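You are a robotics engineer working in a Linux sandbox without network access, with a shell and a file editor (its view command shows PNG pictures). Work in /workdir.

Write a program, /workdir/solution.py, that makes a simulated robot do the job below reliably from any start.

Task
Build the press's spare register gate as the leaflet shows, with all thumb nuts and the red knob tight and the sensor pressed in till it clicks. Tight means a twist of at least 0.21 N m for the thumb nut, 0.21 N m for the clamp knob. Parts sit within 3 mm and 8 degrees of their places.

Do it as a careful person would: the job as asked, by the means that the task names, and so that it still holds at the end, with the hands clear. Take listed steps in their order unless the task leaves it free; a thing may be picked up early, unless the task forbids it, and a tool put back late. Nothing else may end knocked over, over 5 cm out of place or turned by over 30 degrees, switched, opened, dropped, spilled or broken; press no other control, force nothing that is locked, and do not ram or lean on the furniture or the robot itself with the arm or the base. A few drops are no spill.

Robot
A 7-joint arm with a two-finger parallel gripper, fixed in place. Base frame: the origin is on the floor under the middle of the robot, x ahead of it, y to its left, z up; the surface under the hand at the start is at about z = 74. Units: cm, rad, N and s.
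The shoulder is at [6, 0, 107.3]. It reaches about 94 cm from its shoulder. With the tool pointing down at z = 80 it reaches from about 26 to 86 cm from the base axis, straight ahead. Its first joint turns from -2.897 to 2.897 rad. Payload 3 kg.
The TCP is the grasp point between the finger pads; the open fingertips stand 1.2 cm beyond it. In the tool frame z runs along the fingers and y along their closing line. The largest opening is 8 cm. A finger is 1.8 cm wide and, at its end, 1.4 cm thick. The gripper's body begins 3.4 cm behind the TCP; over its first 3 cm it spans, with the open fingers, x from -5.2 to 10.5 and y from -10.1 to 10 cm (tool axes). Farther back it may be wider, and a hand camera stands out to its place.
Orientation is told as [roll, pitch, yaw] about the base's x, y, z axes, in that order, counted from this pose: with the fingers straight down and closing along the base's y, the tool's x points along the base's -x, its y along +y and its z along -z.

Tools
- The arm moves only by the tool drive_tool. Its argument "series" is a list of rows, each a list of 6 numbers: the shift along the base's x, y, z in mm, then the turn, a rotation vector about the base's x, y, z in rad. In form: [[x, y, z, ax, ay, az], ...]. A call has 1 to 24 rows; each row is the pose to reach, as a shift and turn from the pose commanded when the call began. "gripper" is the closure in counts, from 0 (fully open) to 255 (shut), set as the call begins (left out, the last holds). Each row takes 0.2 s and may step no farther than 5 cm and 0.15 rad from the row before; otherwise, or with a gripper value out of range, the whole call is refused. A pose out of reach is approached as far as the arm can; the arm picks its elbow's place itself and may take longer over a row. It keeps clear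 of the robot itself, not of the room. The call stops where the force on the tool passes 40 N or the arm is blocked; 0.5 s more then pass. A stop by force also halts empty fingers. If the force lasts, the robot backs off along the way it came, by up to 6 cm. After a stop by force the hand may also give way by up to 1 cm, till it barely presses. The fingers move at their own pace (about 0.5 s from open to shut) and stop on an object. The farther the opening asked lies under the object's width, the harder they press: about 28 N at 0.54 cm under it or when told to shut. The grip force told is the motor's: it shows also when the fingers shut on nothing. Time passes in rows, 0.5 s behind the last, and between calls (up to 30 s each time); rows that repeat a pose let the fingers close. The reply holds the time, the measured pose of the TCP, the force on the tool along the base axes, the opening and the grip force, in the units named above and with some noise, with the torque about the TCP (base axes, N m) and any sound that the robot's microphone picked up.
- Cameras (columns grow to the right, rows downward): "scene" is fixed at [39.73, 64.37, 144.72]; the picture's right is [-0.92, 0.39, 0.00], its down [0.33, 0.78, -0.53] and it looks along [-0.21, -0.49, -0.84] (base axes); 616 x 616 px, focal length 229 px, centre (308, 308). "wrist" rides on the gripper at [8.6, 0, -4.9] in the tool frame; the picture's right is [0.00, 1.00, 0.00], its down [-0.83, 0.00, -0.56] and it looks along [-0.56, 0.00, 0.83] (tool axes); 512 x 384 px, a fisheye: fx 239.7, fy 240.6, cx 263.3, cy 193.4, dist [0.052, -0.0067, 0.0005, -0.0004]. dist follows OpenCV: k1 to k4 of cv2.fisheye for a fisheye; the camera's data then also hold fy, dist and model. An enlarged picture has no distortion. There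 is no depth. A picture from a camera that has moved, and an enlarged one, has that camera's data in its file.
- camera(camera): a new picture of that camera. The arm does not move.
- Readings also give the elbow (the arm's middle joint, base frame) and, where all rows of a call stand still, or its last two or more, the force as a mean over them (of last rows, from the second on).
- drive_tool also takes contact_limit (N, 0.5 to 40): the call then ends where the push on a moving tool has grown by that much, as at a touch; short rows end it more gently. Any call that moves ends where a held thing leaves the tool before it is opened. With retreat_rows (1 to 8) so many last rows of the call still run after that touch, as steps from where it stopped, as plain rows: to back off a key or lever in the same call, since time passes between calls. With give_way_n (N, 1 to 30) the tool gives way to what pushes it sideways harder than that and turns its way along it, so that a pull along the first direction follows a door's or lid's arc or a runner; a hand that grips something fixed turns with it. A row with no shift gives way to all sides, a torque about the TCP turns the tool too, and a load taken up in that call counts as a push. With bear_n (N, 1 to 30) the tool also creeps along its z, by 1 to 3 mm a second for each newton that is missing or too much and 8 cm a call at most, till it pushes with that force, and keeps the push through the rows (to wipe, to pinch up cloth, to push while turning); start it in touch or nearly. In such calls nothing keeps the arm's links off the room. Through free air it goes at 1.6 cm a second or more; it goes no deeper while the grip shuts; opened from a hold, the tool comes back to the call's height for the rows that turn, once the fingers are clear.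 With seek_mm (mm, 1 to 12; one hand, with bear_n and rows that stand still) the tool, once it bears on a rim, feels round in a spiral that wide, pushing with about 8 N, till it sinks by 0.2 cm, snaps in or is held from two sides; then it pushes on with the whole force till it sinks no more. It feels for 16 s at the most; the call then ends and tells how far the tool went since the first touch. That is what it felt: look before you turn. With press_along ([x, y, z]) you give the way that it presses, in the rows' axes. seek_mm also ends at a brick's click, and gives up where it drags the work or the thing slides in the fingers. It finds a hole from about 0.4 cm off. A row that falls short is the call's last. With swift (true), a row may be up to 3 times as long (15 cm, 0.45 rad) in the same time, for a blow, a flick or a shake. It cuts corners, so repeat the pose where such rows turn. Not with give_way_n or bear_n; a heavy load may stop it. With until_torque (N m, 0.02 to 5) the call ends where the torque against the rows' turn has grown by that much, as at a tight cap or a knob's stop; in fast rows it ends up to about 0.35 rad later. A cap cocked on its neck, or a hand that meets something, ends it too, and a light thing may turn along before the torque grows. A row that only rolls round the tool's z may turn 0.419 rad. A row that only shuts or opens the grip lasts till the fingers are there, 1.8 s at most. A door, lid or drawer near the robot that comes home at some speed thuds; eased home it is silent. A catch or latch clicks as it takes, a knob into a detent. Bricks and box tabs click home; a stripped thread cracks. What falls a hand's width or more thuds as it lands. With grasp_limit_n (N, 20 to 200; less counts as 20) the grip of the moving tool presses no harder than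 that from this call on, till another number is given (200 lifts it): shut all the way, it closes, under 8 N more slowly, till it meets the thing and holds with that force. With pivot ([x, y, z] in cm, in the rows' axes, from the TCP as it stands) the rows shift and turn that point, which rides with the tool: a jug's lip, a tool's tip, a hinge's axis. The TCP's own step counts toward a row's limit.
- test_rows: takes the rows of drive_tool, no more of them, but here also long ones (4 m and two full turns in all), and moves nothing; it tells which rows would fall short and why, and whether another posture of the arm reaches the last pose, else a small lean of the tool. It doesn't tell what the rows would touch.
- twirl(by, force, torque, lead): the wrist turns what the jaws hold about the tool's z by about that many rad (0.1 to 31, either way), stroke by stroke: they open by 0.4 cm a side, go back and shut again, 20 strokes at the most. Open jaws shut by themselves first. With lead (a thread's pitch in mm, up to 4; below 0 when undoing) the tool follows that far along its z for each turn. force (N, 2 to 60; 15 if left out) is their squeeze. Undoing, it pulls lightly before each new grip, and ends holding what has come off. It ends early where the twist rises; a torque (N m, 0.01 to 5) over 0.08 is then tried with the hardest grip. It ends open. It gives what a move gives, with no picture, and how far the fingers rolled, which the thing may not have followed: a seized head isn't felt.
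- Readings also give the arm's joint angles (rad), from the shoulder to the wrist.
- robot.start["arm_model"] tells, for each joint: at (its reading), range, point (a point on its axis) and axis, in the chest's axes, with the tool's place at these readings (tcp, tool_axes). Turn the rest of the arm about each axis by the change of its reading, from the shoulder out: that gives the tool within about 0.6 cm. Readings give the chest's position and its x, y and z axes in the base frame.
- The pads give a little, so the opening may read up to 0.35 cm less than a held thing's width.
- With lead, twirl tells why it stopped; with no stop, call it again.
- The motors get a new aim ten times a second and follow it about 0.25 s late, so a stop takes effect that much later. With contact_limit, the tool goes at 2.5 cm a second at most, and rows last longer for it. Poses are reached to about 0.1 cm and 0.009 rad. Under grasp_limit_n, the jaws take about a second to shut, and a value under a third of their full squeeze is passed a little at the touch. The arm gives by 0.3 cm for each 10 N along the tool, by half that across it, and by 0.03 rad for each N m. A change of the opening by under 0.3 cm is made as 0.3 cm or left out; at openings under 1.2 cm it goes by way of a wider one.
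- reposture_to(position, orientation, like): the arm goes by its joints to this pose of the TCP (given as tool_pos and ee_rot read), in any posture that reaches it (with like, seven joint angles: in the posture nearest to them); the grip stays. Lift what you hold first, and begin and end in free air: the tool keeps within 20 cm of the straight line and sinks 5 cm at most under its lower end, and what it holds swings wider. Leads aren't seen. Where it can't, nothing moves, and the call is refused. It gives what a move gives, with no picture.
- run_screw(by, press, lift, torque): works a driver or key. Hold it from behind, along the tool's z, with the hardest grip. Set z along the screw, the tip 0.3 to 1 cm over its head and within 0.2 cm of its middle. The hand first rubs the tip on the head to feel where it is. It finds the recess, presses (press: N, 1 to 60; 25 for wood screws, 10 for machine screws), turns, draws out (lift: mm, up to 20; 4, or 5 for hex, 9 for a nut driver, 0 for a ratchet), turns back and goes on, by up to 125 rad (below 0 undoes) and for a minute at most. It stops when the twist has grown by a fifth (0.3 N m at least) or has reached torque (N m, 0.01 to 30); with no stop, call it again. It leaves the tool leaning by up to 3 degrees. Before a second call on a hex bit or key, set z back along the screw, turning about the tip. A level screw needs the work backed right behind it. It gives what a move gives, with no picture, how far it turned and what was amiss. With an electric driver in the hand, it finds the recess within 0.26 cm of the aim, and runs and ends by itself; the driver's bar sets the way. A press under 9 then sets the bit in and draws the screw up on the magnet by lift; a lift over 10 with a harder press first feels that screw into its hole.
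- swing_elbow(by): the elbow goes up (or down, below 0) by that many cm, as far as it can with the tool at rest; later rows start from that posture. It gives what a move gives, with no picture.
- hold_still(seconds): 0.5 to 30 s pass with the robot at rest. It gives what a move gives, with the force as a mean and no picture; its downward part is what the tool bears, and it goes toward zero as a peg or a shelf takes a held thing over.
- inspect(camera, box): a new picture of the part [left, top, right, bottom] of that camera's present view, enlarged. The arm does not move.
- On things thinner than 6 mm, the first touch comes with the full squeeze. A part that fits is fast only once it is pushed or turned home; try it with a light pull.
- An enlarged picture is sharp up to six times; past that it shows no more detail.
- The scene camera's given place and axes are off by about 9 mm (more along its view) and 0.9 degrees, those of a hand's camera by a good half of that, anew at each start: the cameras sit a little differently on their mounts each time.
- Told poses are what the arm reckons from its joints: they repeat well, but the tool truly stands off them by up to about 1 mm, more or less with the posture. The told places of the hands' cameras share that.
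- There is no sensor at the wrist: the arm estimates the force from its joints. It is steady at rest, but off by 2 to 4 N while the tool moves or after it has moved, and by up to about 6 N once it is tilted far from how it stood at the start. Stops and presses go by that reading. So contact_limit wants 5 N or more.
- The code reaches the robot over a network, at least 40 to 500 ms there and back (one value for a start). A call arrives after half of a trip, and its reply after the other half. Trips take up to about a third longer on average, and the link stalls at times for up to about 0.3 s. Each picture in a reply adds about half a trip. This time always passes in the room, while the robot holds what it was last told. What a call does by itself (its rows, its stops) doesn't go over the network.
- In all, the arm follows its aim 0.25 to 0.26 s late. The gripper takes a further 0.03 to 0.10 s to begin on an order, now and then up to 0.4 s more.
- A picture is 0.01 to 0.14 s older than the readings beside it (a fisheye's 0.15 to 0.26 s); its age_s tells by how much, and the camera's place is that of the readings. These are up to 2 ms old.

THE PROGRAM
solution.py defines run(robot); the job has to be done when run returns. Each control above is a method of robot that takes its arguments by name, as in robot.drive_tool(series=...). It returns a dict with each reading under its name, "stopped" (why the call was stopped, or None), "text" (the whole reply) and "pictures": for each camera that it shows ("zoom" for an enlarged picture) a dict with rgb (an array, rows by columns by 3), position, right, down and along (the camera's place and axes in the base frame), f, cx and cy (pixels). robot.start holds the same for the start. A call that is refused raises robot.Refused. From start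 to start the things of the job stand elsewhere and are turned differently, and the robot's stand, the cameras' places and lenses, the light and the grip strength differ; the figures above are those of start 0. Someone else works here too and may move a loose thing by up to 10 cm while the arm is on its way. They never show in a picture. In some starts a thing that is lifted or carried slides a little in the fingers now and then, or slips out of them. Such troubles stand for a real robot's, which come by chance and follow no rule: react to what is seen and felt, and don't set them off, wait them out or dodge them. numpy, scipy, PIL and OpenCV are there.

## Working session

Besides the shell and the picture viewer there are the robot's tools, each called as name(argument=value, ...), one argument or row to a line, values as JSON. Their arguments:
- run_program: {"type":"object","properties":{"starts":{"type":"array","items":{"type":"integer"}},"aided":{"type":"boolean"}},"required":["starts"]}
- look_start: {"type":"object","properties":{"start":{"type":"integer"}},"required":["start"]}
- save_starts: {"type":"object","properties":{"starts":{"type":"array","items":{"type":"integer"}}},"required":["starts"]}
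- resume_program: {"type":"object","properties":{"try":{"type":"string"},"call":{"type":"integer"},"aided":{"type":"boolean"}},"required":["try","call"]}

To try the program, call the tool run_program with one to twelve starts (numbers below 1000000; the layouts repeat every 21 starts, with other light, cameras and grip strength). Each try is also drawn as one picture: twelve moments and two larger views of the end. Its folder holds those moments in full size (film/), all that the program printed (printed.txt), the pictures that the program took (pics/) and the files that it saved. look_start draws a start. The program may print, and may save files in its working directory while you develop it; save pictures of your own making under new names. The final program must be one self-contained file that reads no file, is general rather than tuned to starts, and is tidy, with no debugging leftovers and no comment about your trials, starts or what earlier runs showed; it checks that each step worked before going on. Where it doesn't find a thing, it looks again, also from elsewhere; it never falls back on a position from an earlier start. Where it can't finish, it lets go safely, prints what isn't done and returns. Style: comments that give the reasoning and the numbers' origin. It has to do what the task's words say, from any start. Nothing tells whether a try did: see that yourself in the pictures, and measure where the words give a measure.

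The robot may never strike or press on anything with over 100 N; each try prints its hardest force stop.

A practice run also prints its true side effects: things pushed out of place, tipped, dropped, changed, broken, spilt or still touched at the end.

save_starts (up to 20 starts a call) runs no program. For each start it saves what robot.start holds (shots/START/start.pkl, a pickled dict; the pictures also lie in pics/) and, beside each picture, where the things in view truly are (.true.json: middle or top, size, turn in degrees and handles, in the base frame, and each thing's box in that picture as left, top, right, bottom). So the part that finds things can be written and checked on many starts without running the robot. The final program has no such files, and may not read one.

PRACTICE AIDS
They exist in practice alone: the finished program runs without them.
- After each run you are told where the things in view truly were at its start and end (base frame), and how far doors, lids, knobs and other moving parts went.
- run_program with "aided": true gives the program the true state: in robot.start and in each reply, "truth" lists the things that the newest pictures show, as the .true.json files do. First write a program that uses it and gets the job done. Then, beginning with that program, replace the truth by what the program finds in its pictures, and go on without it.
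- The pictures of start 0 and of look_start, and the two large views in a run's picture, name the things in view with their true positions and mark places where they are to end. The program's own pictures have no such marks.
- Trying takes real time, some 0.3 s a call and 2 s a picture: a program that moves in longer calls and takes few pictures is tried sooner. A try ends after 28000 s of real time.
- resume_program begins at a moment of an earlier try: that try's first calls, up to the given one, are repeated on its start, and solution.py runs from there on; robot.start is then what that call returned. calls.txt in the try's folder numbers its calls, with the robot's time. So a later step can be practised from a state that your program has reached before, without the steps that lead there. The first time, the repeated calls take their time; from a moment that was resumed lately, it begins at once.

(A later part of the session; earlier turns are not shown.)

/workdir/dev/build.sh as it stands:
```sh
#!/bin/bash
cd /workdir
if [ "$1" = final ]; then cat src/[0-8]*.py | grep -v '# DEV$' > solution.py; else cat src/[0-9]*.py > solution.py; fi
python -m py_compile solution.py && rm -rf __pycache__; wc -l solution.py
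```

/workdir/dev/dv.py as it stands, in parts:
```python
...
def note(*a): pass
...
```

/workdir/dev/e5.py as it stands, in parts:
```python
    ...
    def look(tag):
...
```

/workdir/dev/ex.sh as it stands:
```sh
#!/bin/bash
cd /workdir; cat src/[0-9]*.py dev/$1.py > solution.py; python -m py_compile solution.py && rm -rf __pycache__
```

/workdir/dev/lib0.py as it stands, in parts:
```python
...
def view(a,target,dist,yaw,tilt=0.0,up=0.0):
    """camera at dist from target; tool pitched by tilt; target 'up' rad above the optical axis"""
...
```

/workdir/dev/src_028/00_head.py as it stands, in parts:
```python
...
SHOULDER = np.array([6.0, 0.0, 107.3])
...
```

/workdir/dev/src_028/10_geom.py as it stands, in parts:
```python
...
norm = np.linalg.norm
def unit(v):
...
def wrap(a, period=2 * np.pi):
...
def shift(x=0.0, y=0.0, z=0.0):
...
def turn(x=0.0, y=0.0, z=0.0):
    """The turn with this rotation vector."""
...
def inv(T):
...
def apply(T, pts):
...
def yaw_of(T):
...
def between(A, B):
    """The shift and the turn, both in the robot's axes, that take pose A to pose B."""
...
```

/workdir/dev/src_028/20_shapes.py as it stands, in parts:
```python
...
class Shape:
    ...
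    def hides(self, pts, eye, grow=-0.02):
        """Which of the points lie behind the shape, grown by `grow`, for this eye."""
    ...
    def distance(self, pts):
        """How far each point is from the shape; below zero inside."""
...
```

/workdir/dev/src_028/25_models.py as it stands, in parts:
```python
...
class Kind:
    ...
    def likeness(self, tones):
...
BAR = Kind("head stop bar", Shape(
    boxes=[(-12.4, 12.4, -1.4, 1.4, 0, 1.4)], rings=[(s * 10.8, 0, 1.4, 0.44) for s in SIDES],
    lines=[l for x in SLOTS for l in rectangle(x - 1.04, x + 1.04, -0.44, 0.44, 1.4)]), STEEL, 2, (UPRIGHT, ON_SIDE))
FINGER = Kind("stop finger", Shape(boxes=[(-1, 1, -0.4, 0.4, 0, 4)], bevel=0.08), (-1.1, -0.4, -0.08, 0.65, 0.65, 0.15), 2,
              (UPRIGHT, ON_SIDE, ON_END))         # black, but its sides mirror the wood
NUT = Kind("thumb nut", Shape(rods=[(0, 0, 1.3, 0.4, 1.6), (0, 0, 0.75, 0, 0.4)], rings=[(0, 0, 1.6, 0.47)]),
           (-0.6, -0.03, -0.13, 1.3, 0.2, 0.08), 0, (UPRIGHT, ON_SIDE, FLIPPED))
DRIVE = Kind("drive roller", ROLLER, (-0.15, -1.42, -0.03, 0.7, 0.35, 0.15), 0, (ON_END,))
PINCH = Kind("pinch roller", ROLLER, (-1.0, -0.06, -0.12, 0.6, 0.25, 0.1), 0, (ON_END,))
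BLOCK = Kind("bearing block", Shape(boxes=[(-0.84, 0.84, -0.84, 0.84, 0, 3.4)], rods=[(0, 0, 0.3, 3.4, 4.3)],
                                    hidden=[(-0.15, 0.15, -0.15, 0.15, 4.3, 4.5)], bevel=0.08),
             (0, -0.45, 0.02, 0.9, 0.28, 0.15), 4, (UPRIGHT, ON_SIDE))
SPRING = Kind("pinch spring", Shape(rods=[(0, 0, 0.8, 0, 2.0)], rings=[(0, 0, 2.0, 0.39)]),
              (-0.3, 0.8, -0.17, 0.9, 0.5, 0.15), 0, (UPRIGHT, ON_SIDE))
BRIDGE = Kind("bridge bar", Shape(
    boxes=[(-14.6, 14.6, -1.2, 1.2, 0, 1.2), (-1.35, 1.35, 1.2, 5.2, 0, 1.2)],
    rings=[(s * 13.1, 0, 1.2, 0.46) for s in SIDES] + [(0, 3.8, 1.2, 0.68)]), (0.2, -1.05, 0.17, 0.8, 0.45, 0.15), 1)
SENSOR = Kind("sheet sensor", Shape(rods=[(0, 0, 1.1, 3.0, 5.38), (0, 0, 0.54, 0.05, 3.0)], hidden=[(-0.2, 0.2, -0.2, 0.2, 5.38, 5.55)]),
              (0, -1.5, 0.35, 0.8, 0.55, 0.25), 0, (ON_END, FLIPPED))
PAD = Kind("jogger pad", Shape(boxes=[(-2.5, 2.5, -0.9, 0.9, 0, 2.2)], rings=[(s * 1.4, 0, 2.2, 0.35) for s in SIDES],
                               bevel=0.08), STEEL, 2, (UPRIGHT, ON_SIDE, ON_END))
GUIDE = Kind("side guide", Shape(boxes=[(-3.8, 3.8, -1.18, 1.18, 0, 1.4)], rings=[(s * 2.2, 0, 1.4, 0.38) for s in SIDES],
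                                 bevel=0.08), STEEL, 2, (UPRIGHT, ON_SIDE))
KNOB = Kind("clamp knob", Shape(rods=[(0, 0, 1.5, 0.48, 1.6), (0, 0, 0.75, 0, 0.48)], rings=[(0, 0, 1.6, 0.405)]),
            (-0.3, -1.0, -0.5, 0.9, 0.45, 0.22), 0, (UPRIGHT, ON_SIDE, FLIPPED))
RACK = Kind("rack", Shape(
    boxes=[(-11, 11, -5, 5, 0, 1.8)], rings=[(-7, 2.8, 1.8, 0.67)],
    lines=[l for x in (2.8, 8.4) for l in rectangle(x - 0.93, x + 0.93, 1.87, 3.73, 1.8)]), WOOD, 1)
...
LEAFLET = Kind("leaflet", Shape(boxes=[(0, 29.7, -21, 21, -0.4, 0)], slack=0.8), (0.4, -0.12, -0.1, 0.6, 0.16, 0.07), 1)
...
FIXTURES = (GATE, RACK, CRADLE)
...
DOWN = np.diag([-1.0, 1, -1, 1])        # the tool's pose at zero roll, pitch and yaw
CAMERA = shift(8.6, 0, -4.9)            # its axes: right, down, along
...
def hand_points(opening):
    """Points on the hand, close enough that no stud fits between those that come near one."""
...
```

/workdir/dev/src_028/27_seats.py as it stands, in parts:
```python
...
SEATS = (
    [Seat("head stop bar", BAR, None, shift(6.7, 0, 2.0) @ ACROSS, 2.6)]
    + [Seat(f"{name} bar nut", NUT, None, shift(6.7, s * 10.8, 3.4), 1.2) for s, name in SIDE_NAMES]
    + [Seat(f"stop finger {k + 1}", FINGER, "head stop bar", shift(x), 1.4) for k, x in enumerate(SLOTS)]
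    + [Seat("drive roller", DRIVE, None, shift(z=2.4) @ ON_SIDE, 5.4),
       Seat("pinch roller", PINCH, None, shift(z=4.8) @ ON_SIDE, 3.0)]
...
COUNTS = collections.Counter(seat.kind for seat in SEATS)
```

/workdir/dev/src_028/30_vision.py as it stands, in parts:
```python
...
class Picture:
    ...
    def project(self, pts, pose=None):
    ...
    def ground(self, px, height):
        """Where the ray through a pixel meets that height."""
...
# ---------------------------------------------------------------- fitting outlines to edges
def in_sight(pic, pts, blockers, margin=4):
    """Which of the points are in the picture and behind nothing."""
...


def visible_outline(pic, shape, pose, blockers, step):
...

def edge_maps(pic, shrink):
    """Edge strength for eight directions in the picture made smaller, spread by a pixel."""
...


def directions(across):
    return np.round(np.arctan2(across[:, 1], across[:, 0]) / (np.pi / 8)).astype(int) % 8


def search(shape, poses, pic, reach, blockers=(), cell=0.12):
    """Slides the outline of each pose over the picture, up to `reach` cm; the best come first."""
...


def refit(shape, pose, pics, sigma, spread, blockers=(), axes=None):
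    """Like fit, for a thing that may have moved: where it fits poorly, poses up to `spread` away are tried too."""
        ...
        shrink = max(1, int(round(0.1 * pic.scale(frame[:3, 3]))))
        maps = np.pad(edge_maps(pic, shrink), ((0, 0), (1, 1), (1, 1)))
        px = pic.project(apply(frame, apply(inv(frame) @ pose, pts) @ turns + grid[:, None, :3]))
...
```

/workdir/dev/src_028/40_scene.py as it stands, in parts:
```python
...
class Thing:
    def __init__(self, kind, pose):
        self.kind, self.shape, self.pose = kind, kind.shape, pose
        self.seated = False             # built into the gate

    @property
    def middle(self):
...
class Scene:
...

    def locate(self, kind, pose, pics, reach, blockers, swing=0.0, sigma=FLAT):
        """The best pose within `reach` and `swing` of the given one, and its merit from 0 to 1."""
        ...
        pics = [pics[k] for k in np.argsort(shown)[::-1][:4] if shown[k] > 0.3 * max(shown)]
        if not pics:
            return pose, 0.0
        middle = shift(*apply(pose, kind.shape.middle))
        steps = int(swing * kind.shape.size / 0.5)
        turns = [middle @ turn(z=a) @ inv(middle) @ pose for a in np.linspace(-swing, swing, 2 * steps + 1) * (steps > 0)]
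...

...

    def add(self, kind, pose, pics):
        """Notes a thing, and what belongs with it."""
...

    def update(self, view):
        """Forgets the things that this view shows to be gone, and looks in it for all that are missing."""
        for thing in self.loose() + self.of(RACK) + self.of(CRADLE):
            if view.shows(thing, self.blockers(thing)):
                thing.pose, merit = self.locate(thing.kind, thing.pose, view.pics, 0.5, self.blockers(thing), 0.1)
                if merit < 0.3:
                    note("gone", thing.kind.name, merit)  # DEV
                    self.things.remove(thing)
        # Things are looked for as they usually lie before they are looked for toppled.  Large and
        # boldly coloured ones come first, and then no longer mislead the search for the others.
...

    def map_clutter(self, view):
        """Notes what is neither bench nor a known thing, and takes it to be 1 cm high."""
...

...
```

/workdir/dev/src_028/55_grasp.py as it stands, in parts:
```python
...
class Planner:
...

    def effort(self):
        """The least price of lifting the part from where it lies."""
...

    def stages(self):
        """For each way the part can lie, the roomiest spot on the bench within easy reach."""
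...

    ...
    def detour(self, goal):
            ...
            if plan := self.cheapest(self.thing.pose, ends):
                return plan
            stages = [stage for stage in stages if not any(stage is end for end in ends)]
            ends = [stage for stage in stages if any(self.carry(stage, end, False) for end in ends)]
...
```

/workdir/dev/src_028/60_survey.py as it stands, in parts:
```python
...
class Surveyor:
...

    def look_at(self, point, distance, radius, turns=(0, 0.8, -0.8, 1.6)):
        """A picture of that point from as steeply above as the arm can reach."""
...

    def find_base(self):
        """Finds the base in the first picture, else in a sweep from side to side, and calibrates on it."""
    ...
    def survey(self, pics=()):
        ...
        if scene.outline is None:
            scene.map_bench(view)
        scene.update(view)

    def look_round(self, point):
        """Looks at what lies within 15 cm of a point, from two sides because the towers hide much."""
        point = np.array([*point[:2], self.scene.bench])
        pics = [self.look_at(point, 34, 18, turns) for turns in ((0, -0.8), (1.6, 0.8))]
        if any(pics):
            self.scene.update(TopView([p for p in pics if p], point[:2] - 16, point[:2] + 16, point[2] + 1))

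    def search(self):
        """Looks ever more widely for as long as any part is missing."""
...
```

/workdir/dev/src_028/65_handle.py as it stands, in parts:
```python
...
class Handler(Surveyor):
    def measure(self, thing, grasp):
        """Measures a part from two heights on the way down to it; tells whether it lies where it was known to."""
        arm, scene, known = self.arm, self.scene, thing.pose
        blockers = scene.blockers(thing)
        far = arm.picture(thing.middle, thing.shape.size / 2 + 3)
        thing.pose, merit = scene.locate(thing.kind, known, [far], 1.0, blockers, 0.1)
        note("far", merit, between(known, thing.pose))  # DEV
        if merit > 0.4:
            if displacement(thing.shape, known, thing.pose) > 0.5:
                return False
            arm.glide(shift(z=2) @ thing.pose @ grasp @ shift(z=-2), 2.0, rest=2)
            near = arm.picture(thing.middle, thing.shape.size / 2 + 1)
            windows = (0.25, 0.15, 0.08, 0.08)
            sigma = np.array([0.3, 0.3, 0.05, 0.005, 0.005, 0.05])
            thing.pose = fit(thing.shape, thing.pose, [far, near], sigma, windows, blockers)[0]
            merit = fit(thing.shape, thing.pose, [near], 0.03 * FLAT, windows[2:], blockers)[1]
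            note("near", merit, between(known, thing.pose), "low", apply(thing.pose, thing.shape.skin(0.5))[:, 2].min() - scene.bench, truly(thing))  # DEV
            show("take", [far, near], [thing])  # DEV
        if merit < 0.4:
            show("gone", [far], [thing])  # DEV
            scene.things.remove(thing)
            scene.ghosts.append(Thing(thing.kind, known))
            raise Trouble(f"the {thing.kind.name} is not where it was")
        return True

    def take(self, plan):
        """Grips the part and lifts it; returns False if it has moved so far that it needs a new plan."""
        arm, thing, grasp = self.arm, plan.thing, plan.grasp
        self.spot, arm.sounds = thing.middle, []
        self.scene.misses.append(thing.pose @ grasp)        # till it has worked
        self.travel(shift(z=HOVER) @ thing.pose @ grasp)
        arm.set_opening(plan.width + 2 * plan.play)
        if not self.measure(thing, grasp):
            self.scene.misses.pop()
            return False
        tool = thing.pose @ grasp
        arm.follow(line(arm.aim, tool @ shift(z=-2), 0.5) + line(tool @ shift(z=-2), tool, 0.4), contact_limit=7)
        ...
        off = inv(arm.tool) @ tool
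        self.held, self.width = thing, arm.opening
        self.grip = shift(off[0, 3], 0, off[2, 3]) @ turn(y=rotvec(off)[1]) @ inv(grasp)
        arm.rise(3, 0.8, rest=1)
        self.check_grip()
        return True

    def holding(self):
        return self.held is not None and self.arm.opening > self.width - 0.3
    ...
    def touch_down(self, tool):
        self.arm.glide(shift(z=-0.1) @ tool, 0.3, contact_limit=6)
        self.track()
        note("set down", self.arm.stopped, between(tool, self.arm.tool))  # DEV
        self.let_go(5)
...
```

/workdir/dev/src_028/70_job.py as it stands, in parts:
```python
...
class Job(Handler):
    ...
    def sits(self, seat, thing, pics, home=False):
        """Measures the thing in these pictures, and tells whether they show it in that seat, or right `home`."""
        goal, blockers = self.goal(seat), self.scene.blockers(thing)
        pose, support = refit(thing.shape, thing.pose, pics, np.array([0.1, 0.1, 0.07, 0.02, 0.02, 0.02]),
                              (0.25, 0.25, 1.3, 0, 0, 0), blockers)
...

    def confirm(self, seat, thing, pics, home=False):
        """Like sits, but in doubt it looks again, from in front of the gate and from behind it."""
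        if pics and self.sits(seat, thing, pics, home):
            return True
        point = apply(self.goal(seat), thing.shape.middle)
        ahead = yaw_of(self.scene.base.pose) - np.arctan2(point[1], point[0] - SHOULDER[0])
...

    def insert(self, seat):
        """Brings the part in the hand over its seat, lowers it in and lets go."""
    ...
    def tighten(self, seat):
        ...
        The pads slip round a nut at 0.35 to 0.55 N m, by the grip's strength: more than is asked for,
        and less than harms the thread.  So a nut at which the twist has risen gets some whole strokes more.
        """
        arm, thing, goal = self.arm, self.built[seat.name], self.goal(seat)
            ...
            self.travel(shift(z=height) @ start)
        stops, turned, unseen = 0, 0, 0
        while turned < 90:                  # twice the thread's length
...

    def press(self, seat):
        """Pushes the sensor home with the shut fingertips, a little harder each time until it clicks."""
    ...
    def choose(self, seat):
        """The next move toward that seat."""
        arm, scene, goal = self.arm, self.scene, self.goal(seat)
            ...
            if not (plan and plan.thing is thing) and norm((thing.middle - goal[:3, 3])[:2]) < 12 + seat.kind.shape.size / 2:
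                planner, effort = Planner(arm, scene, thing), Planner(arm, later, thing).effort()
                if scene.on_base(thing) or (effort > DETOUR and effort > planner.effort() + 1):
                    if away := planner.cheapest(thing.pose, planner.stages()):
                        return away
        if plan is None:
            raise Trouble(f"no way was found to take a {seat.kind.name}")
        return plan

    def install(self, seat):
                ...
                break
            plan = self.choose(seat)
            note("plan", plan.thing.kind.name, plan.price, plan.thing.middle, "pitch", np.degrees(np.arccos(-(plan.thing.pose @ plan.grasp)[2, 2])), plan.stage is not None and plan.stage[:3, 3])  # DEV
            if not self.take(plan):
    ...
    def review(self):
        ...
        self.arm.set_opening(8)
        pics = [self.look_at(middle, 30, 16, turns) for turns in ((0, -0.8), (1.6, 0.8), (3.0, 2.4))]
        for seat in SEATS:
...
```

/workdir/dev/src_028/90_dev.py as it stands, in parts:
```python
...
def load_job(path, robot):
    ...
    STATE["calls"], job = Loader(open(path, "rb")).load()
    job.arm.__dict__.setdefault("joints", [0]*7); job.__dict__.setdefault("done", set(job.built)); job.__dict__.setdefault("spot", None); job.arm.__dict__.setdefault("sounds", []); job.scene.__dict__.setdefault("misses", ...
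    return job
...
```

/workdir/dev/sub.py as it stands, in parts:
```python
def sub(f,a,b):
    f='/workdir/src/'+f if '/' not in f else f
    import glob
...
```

```bash
cd /workdir && cat > /tmp/ed1.py <<'E'
exec(open('dev/sub.py').read())
def between_(f,a,b,new):
    import glob
    f=glob.glob('/workdir/src/'+f+'*')[0]; s=open(f).read(); i=s.index(a); j=s.index(b,i) if b else len(s); open(f,'w').write(s[:i]+new+s[j:])

# ---- vision
between_('30','def search(shape','def refit(','''def votes_round(pic, shape, pose, blockers, shrink, r):
    """How well the outline suits the edges at each shift of up to r pixels of the smaller picture."""
    pts, tans = visible_outline(pic, shape, pose, blockers, shape.size / 22)
    if len(pts) < 12:
        return np.zeros((2 * r + 1, 2 * r + 1))
    px, _, across = normals(pic, pose, pts, tans)
    at, maps = np.round((px + 0.5) / shrink - 0.5).astype(int) + 1, edge_maps(pic, shrink, r + 1)
    votes = sum(maps[k, v:v + 2 * r + 1, u:u + 2 * r + 1] for k, (u, v) in zip(directions(across), at))
    return votes / (len(pts) + 10)


def search(shape, poses, pic, reach, blockers=(), cell=0.12):
    """Slides the outline of each pose over the picture, up to `reach` cm; the best come first."""
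    scale = pic.scale(apply(poses[0], shape.middle))
    shrink = max(1, int(round(scale * cell)))
    r = int(np.ceil(reach * scale / shrink))
    found = []
    for pose in poses:
        votes = votes_round(pic, shape, pose, blockers, shrink, r)
        if votes.any():
            v, u = np.unravel_index(votes.argmax(), votes.shape)
            middle = apply(pose, shape.middle)
            there = pic.ground(pic.project(middle) + shrink * np.array([u - r, v - r]), middle[2])
            found.append((votes[v, u], shift(*there - middle) @ pose))
    return sorted(found, key=lambda f: -f[0])


def tumble(shape, pose, pics, reach, blockers):
    """Poses at any tilt, up to `reach` cm from the given one, that suit all the pictures; the best come first.

    Random turns are tried on coarse edge maps, and then turns near the best of them on finer ones.
    """
    rng, middle = np.random.default_rng(0), apply(pose, shape.middle)
    turns = Rotation.from_matrix(pose[:3, :3])
    turns = Rotation.concatenate([Rotation.random(700, rng),
                                  Rotation.from_rotvec(rng.normal(0, 1.5 / shape.size, (200, 3))) * turns])
    for cell in (0.25, 0.18, 0.12):
        ticks = np.arange(-reach, reach, cell)
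        grid = middle + np.stack(np.meshgrid(ticks, ticks, ticks), -1).reshape(-1, 3)
        poses, lookups = np.tile(np.eye(4), (len(turns), 1, 1)), []
        poses[:, :3, :3], poses[:, :3, 3] = turns.as_matrix(), middle - turns.apply(shape.middle)
        for pic in pics:
            shrink = max(1, int(round(cell * pic.scale(middle))))
            at = np.round((pic.project(grid) - pic.project(middle)) / shrink).astype(int)
            r = np.abs(at).max()
            lookups.append((pic, shrink, r, (at + r) @ (1, 2 * r + 1)))
        found = []
        for T in poses:
            votes = sum(votes_round(pic, shape, T, blockers, shrink, r).take(at) for pic, shrink, r, at in lookups)
            found.append((votes.max(), shift(*grid[votes.argmax()] - middle) @ T))
        best = np.array([T for _, T in sorted(found, key=lambda f: -f[0])[:20]])
        turns = Rotation.from_matrix(np.repeat(best[:, :3, :3], 10, 0))
        turns = Rotation.from_rotvec(rng.normal(0, 2 * cell / shape.size, (len(turns), 3))) * turns
    return best


''')
between_('30','def edge_maps(','def directions(','''def edge_maps(pic, shrink, border):
    """Edge strength for eight directions in the picture made smaller, spread by a pixel, with an empty border."""
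    if (shrink, border) not in pic.maps:
        small = cv2.resize(pic.soft, None, fx=1 / shrink, fy=1 / shrink, interpolation=cv2.INTER_AREA)
        gx, gy = (cv2.Sobel(small, -1, *d, scale=1 / 8) for d in ((1, 0), (0, 1)))
        power = [norm(gx * np.cos(a) + gy * np.sin(a), axis=2) for a in np.arange(8) * np.pi / 8]
        clear = [np.tanh(np.maximum(power[k] - 1.5 * power[(k + 4) % 8] - 0.05, 0) / 0.4) for k in range(8)]
        pic.maps[shrink, border] = np.array([np.pad(cv2.GaussianBlur(c, (0, 0), 0.6), border) for c in clear], np.float32)
    return pic.maps[shrink, border]


''')
sub('30','maps = np.pad(edge_maps(pic, shrink), ((0, 0), (1, 1), (1, 1)))','maps = edge_maps(pic, shrink, 1)')

# ---- scene
sub('40','''        self.seated = False             # built into the gate
''','''        self.seated = False             # built into the gate
        self.studied = False            # measured from three sides where it lies
''')
between_('40','    def locate(self','    def add(self','''    def hidden(self, thing, tool):
        """How much of a thing's upper half the others hide from the camera, with the tool at that pose."""
        pts, eye = apply(thing.pose, thing.shape.skin(max(0.5, thing.shape.size / 12))), (tool @ CAMERA)[:3, 3]
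        pts = pts[pts[:, 2] >= thing.middle[2]]
        return np.any([shape.hides(apply(inv(pose), pts), apply(inv(pose), eye))
                       for shape, pose in self.blockers(thing)], 0).mean()

    def merit(self, kind, pose, support, pics, blockers):
        """From 0 to 1: how well a fitted pose suits the edges and the colour, and whether enough of it shows."""
        pts = apply(pose, kind.shape.skin(max(1.0, kind.shape.size / 10)))
        seen = np.any([in_sight(pic, pts, blockers) for pic in pics], 0).mean()
        return support * min(1, self.colour_match(kind, pose, pics, blockers) / 0.55) * min(1, seen / 0.5)

    def locate(self, kind, pose, pics, reach, blockers, swing=0.0):
        """The best pose within `reach` and `swing` of the given one, and its merit."""
        pts = apply(pose, kind.shape.skin(max(1.0, kind.shape.size / 10)))
        shown = [in_sight(pic, pts, blockers).sum() * np.sqrt(pic.scale(pts.mean(0))) for pic in pics]
        pics = [pics[k] for k in np.argsort(shown)[::-1][:4] if shown[k] > 0.3 * max(shown)]
        if not pics:
            return pose, 0.0
        middle = shift(*apply(pose, kind.shape.middle))
        steps = int(swing * kind.shape.size / 0.5)
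        turns = [middle @ turn(z=a) @ inv(middle) @ pose for a in np.linspace(-swing, swing, 2 * steps + 1) * (steps > 0)]
        fits = [fit(kind.shape, start, pics, FLAT, WINDOWS, blockers)
                for _, start in search(kind.shape, turns, pics[0], reach, blockers)[:2]]
        pose, support = max(fits, key=lambda f: f[1], default=(pose, 0.0))
        return pose, self.merit(kind, pose, support, pics, blockers)

    def study(self, thing, pics):
        """Like locate, for a thing that may have fallen and lie at any tilt, in pictures from several sides."""
        kind, shape, blockers = thing.kind, thing.shape, self.blockers(thing)
        best, merit = self.locate(kind, thing.pose, pics, 1.0, blockers, 0.2)
        if merit < 0.75:
            level = merit
            for start in tumble(shape, thing.pose, pics, 2.2, blockers):
                pose, support = fit(shape, start, pics, np.repeat((0.3, 0.15), 3), WINDOWS, blockers)
                tilted = self.merit(kind, pose, support, pics, blockers)
                # More freedom always fits a little better; and the thing has to rest on something.
                if tilted > max(merit, level + 0.05) and abs(self.clearance(shape, pose, blockers)) < 0.3:
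                    best, merit = pose, tilted
        return best, merit

    def clearance(self, shape, pose, others):
        """How far a shape is from the bench and the others; below zero where it cuts into one."""
        skin = apply(pose, np.vstack([shape.skin(0.5), shape.solids[0].mean(1)]))
        return min(skin[:, 2].min() - self.bench, *(s.distance(apply(inv(p), skin)).min() for s, p in others))

    def find(self, kind, view, count, rests):
        """Places at which a thing of that kind may lie that is not yet known, as (merit, pose), the best first."""
        like = self.likeness(kind, view.tones).astype(np.float32)
        for thing in self.things:
            # Something may lie on the base, the rack or the cradle; where it has their colour, it comes last.
            alike = min(1, 3 * kind.likeness(thing.kind.colour[0])) if thing.kind in FIXTURES else np.inf
            like[view.covered(thing)] *= max(0, 1 - 0.75 * alike)
        found, where = [], view.within(self.outline)
        for rest in rests:
            yaws = kind.yaws(rest, 1.5)
            swing = 0.0 if len(yaws) == 1 else yaws[1] * (2 if kind.shape.size < 8 else 1)
            if kind is LEAFLET:         # it faces the worker, as the base does; the floor's edges do not
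                yaws = yaws[np.abs(wrap(yaws - yaw_of(self.base.pose))) < 0.7]
            for x, y, yaw in view.peaks(like, where, kind, rest, yaws, count + 4):
                level = self.level(x, y) if kind.shape.size < 10 else self.bench
                for way in (0, np.pi) if kind is RACK else (0,):
                    pose, merit = self.locate(kind, shift(x, y, level) @ turn(z=yaw + way) @ rest, view.pics, 1.5,
                                              self.blockers(), swing)
                    # One that seems to cut into something is either false or leans on it.
                    found.append((merit * (1 if self.clearance(kind.shape, pose, self.blockers()) > -0.35 else 0.5), pose))
        best = []
        for merit, pose in sorted(found, key=lambda f: -f[0]):
            ghost = any(g.kind is kind and norm(g.middle - apply(pose, kind.shape.middle)) < 1.5 for g in self.ghosts)
            if not ghost and (not best or self.clearance(kind.shape, pose, [(kind.shape, p) for _, p in best]) > -0.35):
                best.append((merit, pose))
        return best[:count]

''')
between_('40','        # Things are looked for as they usually','    def map_clutter','''        # Large and boldly coloured things come first, and then no longer mislead the search for the others.
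        for kind in (LEAFLET, RACK, DRIVE, PINCH, BRIDGE, BAR, GUIDE, PAD, SENSOR, KNOB, SPRING, BLOCK, NUT, FINGER):
            missing = (COUNTS[kind] or 1) - len(self.of(kind))
            if missing > 0:
                for merit, pose in self.find(kind, view, missing, kind.rests[:1]):
                    if merit > (0.55 if COUNTS[kind] else 0.35):
                        note("found", kind.name, (inv(self.base.pose) @ pose)[:3, 3], pose[2, :3], merit)  # DEV
                        self.add(kind, pose, view.pics)

''')
sub('40','''"""Forgets the things that this view shows to be gone, and looks in it for all that are missing."""''',
 '''"""Forgets the things that this view shows to be gone, and notes those that it clearly shows lying as usual."""''')
sub('40','''                thing.pose, merit = self.locate(thing.kind, thing.pose, view.pics, 0.5, self.blockers(thing), 0.1)
                if merit < 0.3:''','''                pose, merit = self.locate(thing.kind, thing.pose, view.pics, 0.5, self.blockers(thing), 0.1)
                if not thing.studied:
                    thing.pose = pose
                if merit < 0.3:''')
sub('30','''def in_sight(''','''WINDOWS = (0.35, 0.2, 0.1, 0.1)         # cm; how far each round of a fit looks for the edges


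def in_sight(''')

# ---- survey
between_('60','    def look_at(','    def find_base','''    def look_at(self, point, distance, radius, side=0.0, pitch=0.45, thing=None):
        """A picture of that point, or None if the arm cannot get there.

        The hand's turn and pitch are as near to the given ones as its reach and a free view of the thing allow.
        At a pitch of 0.6 the camera would look straight down.
        """
        bearing = np.arctan2(point[1], point[0] - SHOULDER[0])
        sides, pitches = np.reshape(np.meshgrid(np.arange(-1.6, 3.3, 0.4), (0.45, 0.25, 0.05, -0.15, -0.35)), (2, -1))
        poses = np.array([view_pose(point, distance, bearing + a, b) for a, b in zip(sides, pitches)])
        cost = np.where(self.arm.slack(poses) > 0.2, 0.4 * np.abs(sides - side) + np.abs(pitches - pitch), np.inf)
        cost[Relief(self.scene, point, 0.5, (2.5,)).gaps(poses, self.carried_points())[0] < 2.5] = np.inf
        if thing is not None:
            cost += [2 * self.scene.hidden(thing, pose) for pose in poses]
        if cost.min() == np.inf:
            return None
        self.travel(poses[cost.argmin()])
        return self.arm.picture(point, radius)

    def examine(self, thing):
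        """Close, slanting pictures of a thing from three sides."""
        radius = thing.shape.size / 2 + 3
        pics = [self.look_at(thing.middle, max(20, 2 * radius), radius, side, 0.05, thing) for side in (-1.2, 0.8, 2.8)]
        return [pic for pic in pics if pic]

    def verify(self, thing):
        """Measures a doubtful thing closely.  Tells whether it is there, and keeps it in the scene only then."""
        scene, seen = self.scene, Thing(thing.kind, thing.pose)
        self.arm.set_opening(8)
        pics = self.examine(thing)
        thing.pose, merit = scene.study(thing, pics) if pics else (thing.pose, 0)
        note("verify", thing.kind.name, apply(inv(scene.base.pose), seen.middle), apply(inv(scene.base.pose), thing.middle), thing.pose[2, :3], merit, truly(thing))  # DEV
        if pics: show("verify", pics, [thing])  # DEV
        thing.studied = merit > 0.45
        if not thing.studied:
            scene.things.remove(thing)
            scene.ghosts.append(seen)
        return thing.studied

    def take_in(self, view):
        """Brings the scene up to date; the likeliest places of a part that is still missing get a close look."""
        scene = self.scene
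        scene.update(view)
        for kind in COUNTS:
            if scene.missing(kind):
                for merit, pose in scene.find(kind, view, scene.missing(kind) + 2, kind.rests):
                    if merit > 0.15 and scene.missing(kind):
                        note("maybe", kind.name, merit)  # DEV
                        scene.things.append(Thing(kind, pose))
                        self.verify(scene.things[-1])
        scene.map_clutter(view)

''')
sub('60','''            scene.map_bench(view)
        scene.update(view)''','''            scene.map_bench(view)
        self.take_in(view)''')
between_('60','    def look_round(','    def search(','''    def look_round(self, point):
        """Looks at what lies within 15 cm of a point, from above and from two sides because the towers hide much."""
        point = np.array([*point[:2], self.scene.bench])
        pics = [self.look_at(point, 34, 18, *view) for view in ((-1.2, 0.25), (0.4, 0.45), (2.0, 0.25))]
        if any(pics):
            self.take_in(TopView([p for p in pics if p], point[:2] - 16, point[:2] + 16, point[2] + 1))

''')

# ---- handle
between_('65','    def measure(','    def take(','''    def measure(self, thing, grasp):
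        """Measures a part from two heights on the way down to it; tells whether it lies where it was known to."""
        arm, scene, known = self.arm, self.scene, thing.pose
        blockers = scene.blockers(thing)
        pics, merit = [arm.picture(thing.middle, thing.shape.size / 2 + 3)], 0
        if scene.hidden(thing, arm.tool) < 0.5:
            thing.pose, merit = scene.locate(thing.kind, known, pics, 1.0, blockers, 0.1)
        elif thing.studied:             # a tower is in the way, so the views from the sides have to do
            merit = 1
        note("far", merit, between(known, thing.pose))  # DEV
        if merit > (0.3 if thing.studied else 0.55):
            if displacement(thing.shape, known, thing.pose) > 0.5:
                thing.studied = False
                return False
            arm.glide(shift(z=2) @ thing.pose @ grasp @ shift(z=-2), 2.0, rest=2)
            if scene.hidden(thing, arm.tool) > 0.5:
                return True
            pics.append(arm.picture(thing.middle, thing.shape.size / 2 + 1))
            windows = (0.25, 0.15, 0.08, 0.08)
            sigma = np.array([0.3, 0.3, 0.05, 0.005, 0.005, 0.05])
            thing.pose = fit(thing.shape, thing.pose, pics, sigma, windows, blockers)[0]
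            merit = fit(thing.shape, thing.pose, pics[1:], 0.03 * FLAT, windows[2:], blockers)[1]
            note("near", merit, between(known, thing.pose), "low", apply(thing.pose, thing.shape.skin(0.5))[:, 2].min() - scene.bench, truly(thing))  # DEV
            show("take", pics, [thing])  # DEV
            if merit > (0.25 if thing.studied else 0.4):
                return True
            arm.rise(HOVER, 2.5)
        show("gone", pics, [thing])  # DEV
        thing.pose = known
        if merit < 0.1 and scene.hidden(thing, arm.tool) < 0.5:
            scene.things.remove(thing)
        elif self.verify(thing):
            return False
        raise Trouble(f"the {thing.kind.name} is not where it was")

''')
sub('65','''        self.held, self.width = thing, arm.opening
''','''        self.held, self.width, thing.studied = thing, arm.opening, False
''')
sub('65','''        arm.rise(3, 0.8, rest=1)
        self.check_grip()
''','''        for _ in range(4):              # till the camera has a free view of it
            arm.rise(3, 0.8, rest=1)
            self.track()
            if self.scene.hidden(thing, arm.tool) < 0.3:
                break
        self.check_grip()
''')
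sub('65','''        self.arm.glide(shift(z=-0.1) @ tool, 0.3, contact_limit=6)
        self.track()
''','''        for push in (6, 12):            # a leaning hand may feel 6 N in free air
            self.arm.glide(shift(z=-0.1) @ tool, 0.3, contact_limit=push)
            if self.arm.tool[2, 3] < tool[2, 3] + 0.2:
                break
        self.track()
''')

# ---- job
between_('70','    def confirm(','    def insert(','''    def confirm(self, seat, thing, pics, home=False):
        """Like sits, but in doubt it looks again from other sides."""
        return self.sits(seat, thing, pics, home) or self.sits(seat, thing, self.examine(thing), home)

''')
sub('70','''        goal, blockers = self.goal(seat), self.scene.blockers(thing)
        pose, support = refit''','''        if not pics:
            return False
        goal, blockers = self.goal(seat), self.scene.blockers(thing)
        pose, support = refit''')
sub('70','''pics = [self.look_at(middle, 30, 16, turns) for turns in ((0, -0.8), (1.6, 0.8), (3.0, 2.4))]''','''pics = [self.look_at(middle, 30, 16, side, 0.25) for side in (-1.2, 0.8, 2.8)]''')
between_('70','        stops, turned, unseen = 0, 0, 0','    def press(','''        rises, turned, ahead, last = 0, 0, 10, False
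        while turned < 100:                 # well over twice the thread's length
            back = polar(arm.aim)[3] - polar(start)[3]
            arm.follow(arm.rolls(back) + [shift(z=height) @ start], gripper=counts(width + 2 * PLAY))
            if ahead <= 0 or rises == 3:
                thing.pose = shift(z=height) @ goal
                if not self.sits(seat, thing, [arm.picture(thing.middle, 3)]):
                    self.forget(seat)
                    raise Trouble(f"the {seat.name} is not on its stud")
                height = max(thing.pose[2, 3] - goal[2, 3], 0)
                if last:
                    break
                last, rises = rises == 3 and height < 0.25, rises % 3
                ahead = height / LEAD + 2 if last else 10
            before = arm.tool
            if turned > 10 and height > 0.7:            # it has not taken the thread yet
                arm.set_opening(0)
                arm.drive(arm.rolls(stroke), bear_n=6)
            else:
                arm.drive(arm.rolls(stroke), gripper=255, until_torque=2 * TWIST if last else TWIST)
            rolled, risen = abs(between(before, arm.tool)[5]), "torque" in (arm.stopped or "")
            if arm.stopped or rises or last: note("  stroke", rolled, (arm.stopped or "")[-75:-40], arm.force, arm.torque[2], arm.opening, height)  # DEV
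            rises += risen and not last and height < 0.3 and arm.opening > width - 0.45
            height, turned = max(height - LEAD * rolled, 0), turned + max(rolled, 0.5)
            ahead -= max(rolled, 1.5 * risen)
            start = shift(*0.3 * (arm.tool - start)[:2, 3]) @ start        # the stud pulls the hand to its axis
        arm.set_opening(width + 2 * PLAY)
        note("  tight", int(last), height, turned, stroke)  # DEV
        arm.rise(3)
        if not last or height > 0.25:
            raise Trouble(f"the {seat.name} does not come tight")

''')
sub('70','''        and less than harms the thread.  So a nut at which the twist has risen gets some whole strokes more.
''','''        and less than harms the thread.  The twist is felt only roughly; so when it has risen three times,
        a last round of strokes turns through all the thread that a picture may still show, and 2 rad more.
''')
E
python /tmp/ed1.py && dev/build.sh && grep -n "look_at\|sigma=FLAT" src/*.py | cut -c1-140; cat dev/dv.py | head -30
```

```text
2134 solution.py
src/60_survey.py:82:    def look_at(self, point, distance, radius, side=0.0, pitch=0.45, thing=None):
src/60_survey.py:103:        pics = [self.look_at(thing.middle, max(20, 2 * radius), radius, side, 0.05, thing) for side in (-1.2, 0.8, 2.8)
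src/60_survey.py:162:        pics = list(pics) + [self.look_at(apply(scene.base.pose, (*spot, 0)), 37, 18.5) for spot in SURVEY_SPOTS]
src/60_survey.py:172:        pics = [self.look_at(point, 34, 18, *view) for view in ((-1.2, 0.25), (0.4, 0.45), (2.0, 0.25))]
src/70_job.py:241:        pics = [self.look_at(middle, 30, 16, side, 0.25) for side in (-1.2, 0.8, 2.8)]
import json, glob, sys, time, pickle, os
from PIL import Image
for f in sorted(glob.glob('/workdir/src/[0-8]*.py')): exec(compile(open(f).read(),f,'exec'))
np.set_printoptions(suppress=True,linewidth=200,precision=3)
def load(f):
    d=json.load(open(f[:-4]+'.json')); d['rgb']=np.array(Image.open(f).convert('RGB')); return d
def told_of(d):
    T=shift(*d["position"]); T[:3,:3]=Rotation.from_matrix(np.c_[d["right"],d["down"],d["along"]]).as_matrix(); return T
def Pic(d,m): return Picture(d,told_of(d),m)
def note(*a): pass
def overlay(p,items,sc=1,step=0.1,col=(255,0,255)):
    im=cv2.resize(p.rgb,None,fx=sc,fy=sc,interpolation=cv2.INTER_CUBIC)
    for sh,T in items:
        P,_=sh.outline(apply(inv(T),p.eye),max(step,2.5/sc/p.scale(apply(T,sh.middle))))
        for u in (p.project(apply(T,P))+.5)*sc-.5:
            if 0<=u[0]<im.shape[1]-1 and 0<=u[1]<im.shape[0]-1: im[int(round(u[1])),int(round(u[0]))]=col
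    return im
def sheet(ims,cols,f='/workdir/view/a.png'):
    H=max(i.shape[0] for i in ims);W=max(i.shape[1] for i in ims)
    ims=[np.pad(i,((0,H-i.shape[0]),(0,W-i.shape[1]),(0,0))) for i in ims]
    while len(ims)%cols: ims.append(ims[0]*0)
    Image.fromarray(np.vstack([np.hstack(ims[r:r+cols]) for r in range(0,len(ims),cols)])).save(f)
def crop(pics,shape,pose,txt='',size=220,extra=()):
    c=apply(pose,shape.middle)
    p=max(pics,key=lambda p:(p.inside(p.project(c),15) and apply(inv(p.pose),c)[2]>0)*p.scale(c))
    sc=max(1,min(4,size/(p.scale(c)*(shape.size+3))))
    im=overlay(p,[(shape,pose)]+list(extra),sc); u=(p.project(c)*sc).astype(int)
    im=np.pad(im,((size,size),(size,size),(0,0))); u=np.clip(u,0,im.shape[0]-2*size)
    im=im[u[1]+size//2:u[1]+size//2+size,u[0]+size//2:u[0]+size//2+size].copy()
    cv2.putText(im,txt,(2,12),0,.42,(255,255,0)); return im
```

```bash
cd /workdir && cat > dev/sub.py <<'E'
import glob
def _f(f): return glob.glob(('/workdir/src/'+f if '/' not in f else f)+'*')[0]
def sub(f,a,b):
    f=_f(f); s=open(f).read(); assert s.count(a)==1,(f,a,s.count(a)); open(f,'w').write(s.replace(a,b))
def between_(f,a,b,new):
    """replace from marker a up to (not including) marker b (None: end of file)"""
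    f=_f(f); s=open(f).read(); i=s.index(a); j=s.index(b,i) if b else len(s); open(f,'w').write(s[:i]+new+s[j:])
E
cat > /tmp/ed2.py <<'E'
exec(open('dev/sub.py').read())
sub('65','''        if merit < 0.1 and scene.hidden(thing, arm.tool) < 0.5:
            scene.things.remove(thing)
        elif self.verify(thing):
            return False
        raise Trouble(f"the {thing.kind.name} is not where it was")
''','''        if not self.verify(thing):
            raise Trouble(f"the {thing.kind.name} is not where it was")
        return False
''')
sub('65','''            self.scene.misses.pop()
            return False
''','''            if norm(thing.middle - self.spot) > 0.4:
                self.scene.misses.pop()
            return False
''')
open('src/55_grasp.py','a').write('''
    def behind(self, way, length):
        """For a push along that way: the opening and the tool's first pose, with a fingertip behind the part."""
        thing = self.thing
        skin = apply(thing.pose, thing.shape.skin(0.5))
        foot, top, rear = skin[:, 2].min(), skin[:, 2].max(), ((thing.middle - skin) @ way).max()
        yaw, roll, pitch = np.reshape(np.meshgrid(np.arange(24) * np.pi / 12, (0, 0.3, -0.3), np.linspace(-0.5, 0.5, 5)), (3, -1))
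        turns = np.array([turn(z=np.arctan2(way[1], way[0]) + c) @ turn(a, b) @ DOWN for c, a, b in zip(yaw, roll, pitch)])
        with_part, without = (Relief(self.scene, thing.middle, 0.1, (0.2,), but) for but in ([], [thing]))
        best = np.inf, None
        # Both fingers shut, or either of them alone; close behind the part, or with room for any turn of the tip.
        for (opening, y), back in itertools.product(((0, 0), (8, 4.7), (8, -4.7)), (1.1, 1.9)):
            tools = shift(*(thing.middle - (rear + back) * way)[:2], foot) @ turns @ shift(0, -y, -1.2)
            lift = np.maximum(0.15 - with_part.gaps(tools, hand_points(opening))[0], 0)
            for ahead in np.linspace(0, back + length, 12)[1:]:
                low = lift < top - foot - 0.5
                gaps = without.gaps(shift(*ahead * way) @ tools[low], hand_points(opening))[0]
                lift[low] = np.maximum(lift[low], 0.15 - gaps)
            tools[:, 2, 3] += lift
            # A low push with a flat side of an upright finger is the steadiest.
            price = np.where(lift < top - foot - 0.5, lift + np.hypot(roll, pitch) + 0.5 * np.abs(np.sin(2 * yaw)), np.inf)
            price += self.reach_price(tools)
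            if price.min() < best[0]:
                k = price.argmin()
                best = price[k], (opening, tools[k], shift(*(back - 0.8 + length) * way) @ tools[k])
        return best[1]

    def shove(self):
        """A push that slides the part to where it is easiest to take: the opening and the tool's two poses, or None."""
        thing, scene, others = self.thing, self.scene, self.scene.blockers(self.thing)
        snug = min(scene.clearance(thing.shape, thing.pose, others), 0) - 0.15
        here, options = thing.pose, []
        for way in [np.array([np.cos(a), np.sin(a), 0]) for a in np.arange(16) * np.pi / 8]:
            for length in np.arange(0.5, 7, 0.5):
                pose = shift(*length * way) @ here
                if scene.clearance(thing.shape, pose, others) < snug or scene.inland(thing.middle + length * way) < 4:
                    break
                if length in (1.5, 3.5, 6.5) and (push := self.behind(way, length)):
                    options.append((min(self.effort(pose), 12) - 0.2 * length, push))
        return min(options, key=lambda o: o[0], default=(0, None))[1]
''')
between_('55','    def effort(self)','    def stages(','''    def effort(self, pose):
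        """The least price of lifting the part from that pose."""
        best = np.inf
        for price, width, grasp in sorted(grasps(self.kind), key=lambda g: g[0] + self.leaning(pose, g[2])):
            if price + self.leaning(pose, grasp) < best:
                best = min(best, price + self.pick(pose, width, grasp, True)[0])
        return best

''')
sub('70','Planner(arm, later, thing).effort()','Planner(arm, later, thing).effort(thing.pose)')
sub('70','planner.effort() + 1','planner.effort(thing.pose) + 1')
sub('70','''        if plan is None:
            raise Trouble(f"no way was found to take a {seat.kind.name}")
        return plan
''','''        return plan
''')
sub('70','"""The next move toward that seat."""','"""The next move toward that seat, or None if the fingers cannot get at a part for it."""')
sub('70','''            plan = self.choose(seat)
''','''            if not self.scene.loose([seat.kind]):
                raise Trouble(f"no {seat.kind.name} is in sight")
            plan = self.choose(seat)
            if plan is None:
                self.dislodge(self.scene.loose([seat.kind])[0])
                continue
''')
sub('65','''    def holding(self):''','''    def dislodge(self, thing):
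        """Pushes a part out of a corner where the fingers cannot get at it, once it is sure to lie there."""
        arm, scene = self.arm, self.scene
        self.spot = thing.middle
        if thing.studied:
            push = Planner(arm, scene, thing).shove()
            if push is None:
                thing.studied = False
                raise Trouble(f"no way was found to take the {thing.kind.name}")
            opening, start, end = push
            arm.set_opening(opening)
            self.travel(shift(z=3) @ start)
            if arm.glide(start, 0.4, contact_limit=7):
                arm.glide(end, 0.4, contact_limit=10)
            slid = between(start, arm.tool)[:3] * (1, 1, 0)
            note("shoved", opening, arm.stopped, between(start, end), slid, "lean", np.degrees(np.arccos(-start[2, 2])))  # DEV
            arm.glide(shift(*-0.3 * unit(between(start, end)[:3])) @ arm.aim)
            arm.rise(6, rest=1)
            thing.pose = shift(*slid * max(1 - 0.7 / (norm(slid) + 1e-6), 0)) @ thing.pose
        if not self.verify(thing):
            raise Trouble(f"the {thing.kind.name} is not where it was")

    def holding(self):''')
sub('90','job.scene.__dict__.setdefault("misses", [])','job.scene.__dict__.setdefault("misses", []); [t.__dict__.setdefault("studied", False) for t in job.scene.things]')
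E
python /tmp/ed2.py && dev/build.sh && cat > dev/t31.py <<'E'
exec(open('/workdir/dev/st.py').read())
j=load_job('runs/025_start7/state437.pkl',None); S=j.scene
th=S.loose([NUT])[0]
for t in S.loose([NUT])[1:]: print('other',apply(inv(S.base.pose),t.middle))
th.pose=S.base.pose@shift(1.6,-16.1,0.1)
print([ (t.kind.name,apply(inv(S.base.pose),t.middle).round(1)) for t in S.things if norm(t.middle-th.middle)<16 and not t.seated])
P=Planner(j.arm,S,th); t0=time.time(); print(P.effort(th.pose),time.time()-t0)
t0=time.time(); p=P.shove(); print(time.time()-t0)
if p: o,a,b=p; print(o,(inv(S.base.pose)@a).round(2),(inv(S.base.pose)@b)[:3,3])
E
python dev/t31.py
```

```text
2198 solution.py
other [ 12.244 -14.857   0.816]
[('rack', array([  9.2, -29.5,   1. ])), ('thumb nut', array([  1.6, -16.1,   0.9])), ('thumb nut', array([ 12.2, -14.9,   0.8]))]
inf 2.3587405681610107
19.69290328025818
8 [[ -0.34   0.92  -0.18  -4.72]
 [  0.81   0.39   0.44 -19.38]
 [  0.48   0.    -0.88   2.17]
 [  0.     0.     0.     1.  ]] [ -3.061 -18.68    2.168]
```

```bash
cd /workdir && cat > dev/edrop.py <<'E'

# ---- forced drops
ATTEMPTS = 5
class Job(Job):
    def tighten(self, seat): pass
    def review(self): return True
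    def insert(self, seat):
        if seat.name not in self.dropped:
            self.dropped.add(seat.name)
            if self.rng.uniform() < 0.45:
                self.drop_next = True
        return super().insert(seat)
    drop_next = False
    def travel(self, goal):
        if self.drop_next and self.held is not None:
            self.drop_next = False
            arm = self.arm; rows = self.way(goal)
            d = np.cumsum([0] + [norm(b[:3, 3] - a[:3, 3]) for a, b in zip(rows, rows[1:])])
            k = int(np.searchsorted(d, d[-1] * min(self.rng.uniform(), self.rng.uniform() * 1.3))) + 1
            arm.follow(rows[:k]); self.track()
            back = inv(self.scene.base.pose); at = apply(back, self.held.middle)
            arm.set_opening(self.width + 0.6); arm.set_opening(0)
            arm.robot.camera(camera="scene")
            ts = [t for t in STATE.get("truth") or [] if t["name"] == self.held.kind.name
                  and not any(o is not self.held and o.kind is self.held.kind and norm(o.middle - t["centre"]) < 1.2 for o in self.scene.things)]
            note("DROP", self.held.kind.name, "from", at.round(1), "to", [(apply(back, t["centre"]).round(1), t.get("tilt")) for t in ts])
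            raise Trouble("dropped")
        return super().travel(goal)
    def build(self):
        self.dropped = set(); self.rng = np.random.default_rng(int(abs(self.arm.home[0, 3] * 1000 + np.sum(self.arm.robot.start["pictures"]["wrist"]["rgb"]))))
        if "arm_model" in self.arm.robot.start and self.scene is None:
            self.survey(self.find_base()); self.search()
        for seat in SEATS:
            if seat.name in self.done or (seat.on and seat.on not in self.built): continue
            checkpoint(self, seat.name)
            try: self.persist(seat)
            except Trouble as t:
                print("FAIL", seat.name)
                if seat.kind in (BAR, DRIVE, PINCH, BRIDGE): return
                self.free_hand()
                left = self.scene.loose([seat.kind])
                if self.scene.missing(seat.kind): COUNTS[seat.kind] -= 1
                elif left and self.spot is not None: min(left, key=lambda t: norm(t.middle - self.spot)).seated = True
_Job = Job
_print0 = print
def print(*a, **k):
    (_print0 if str(a[0]).startswith(("FAIL", "Traceback", "real")) or "Error" in str(a[0]) else lambda *a: note("PRINT", *a))(*a)
E
dev/ex.sh edrop
```

```text
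(no output)
```

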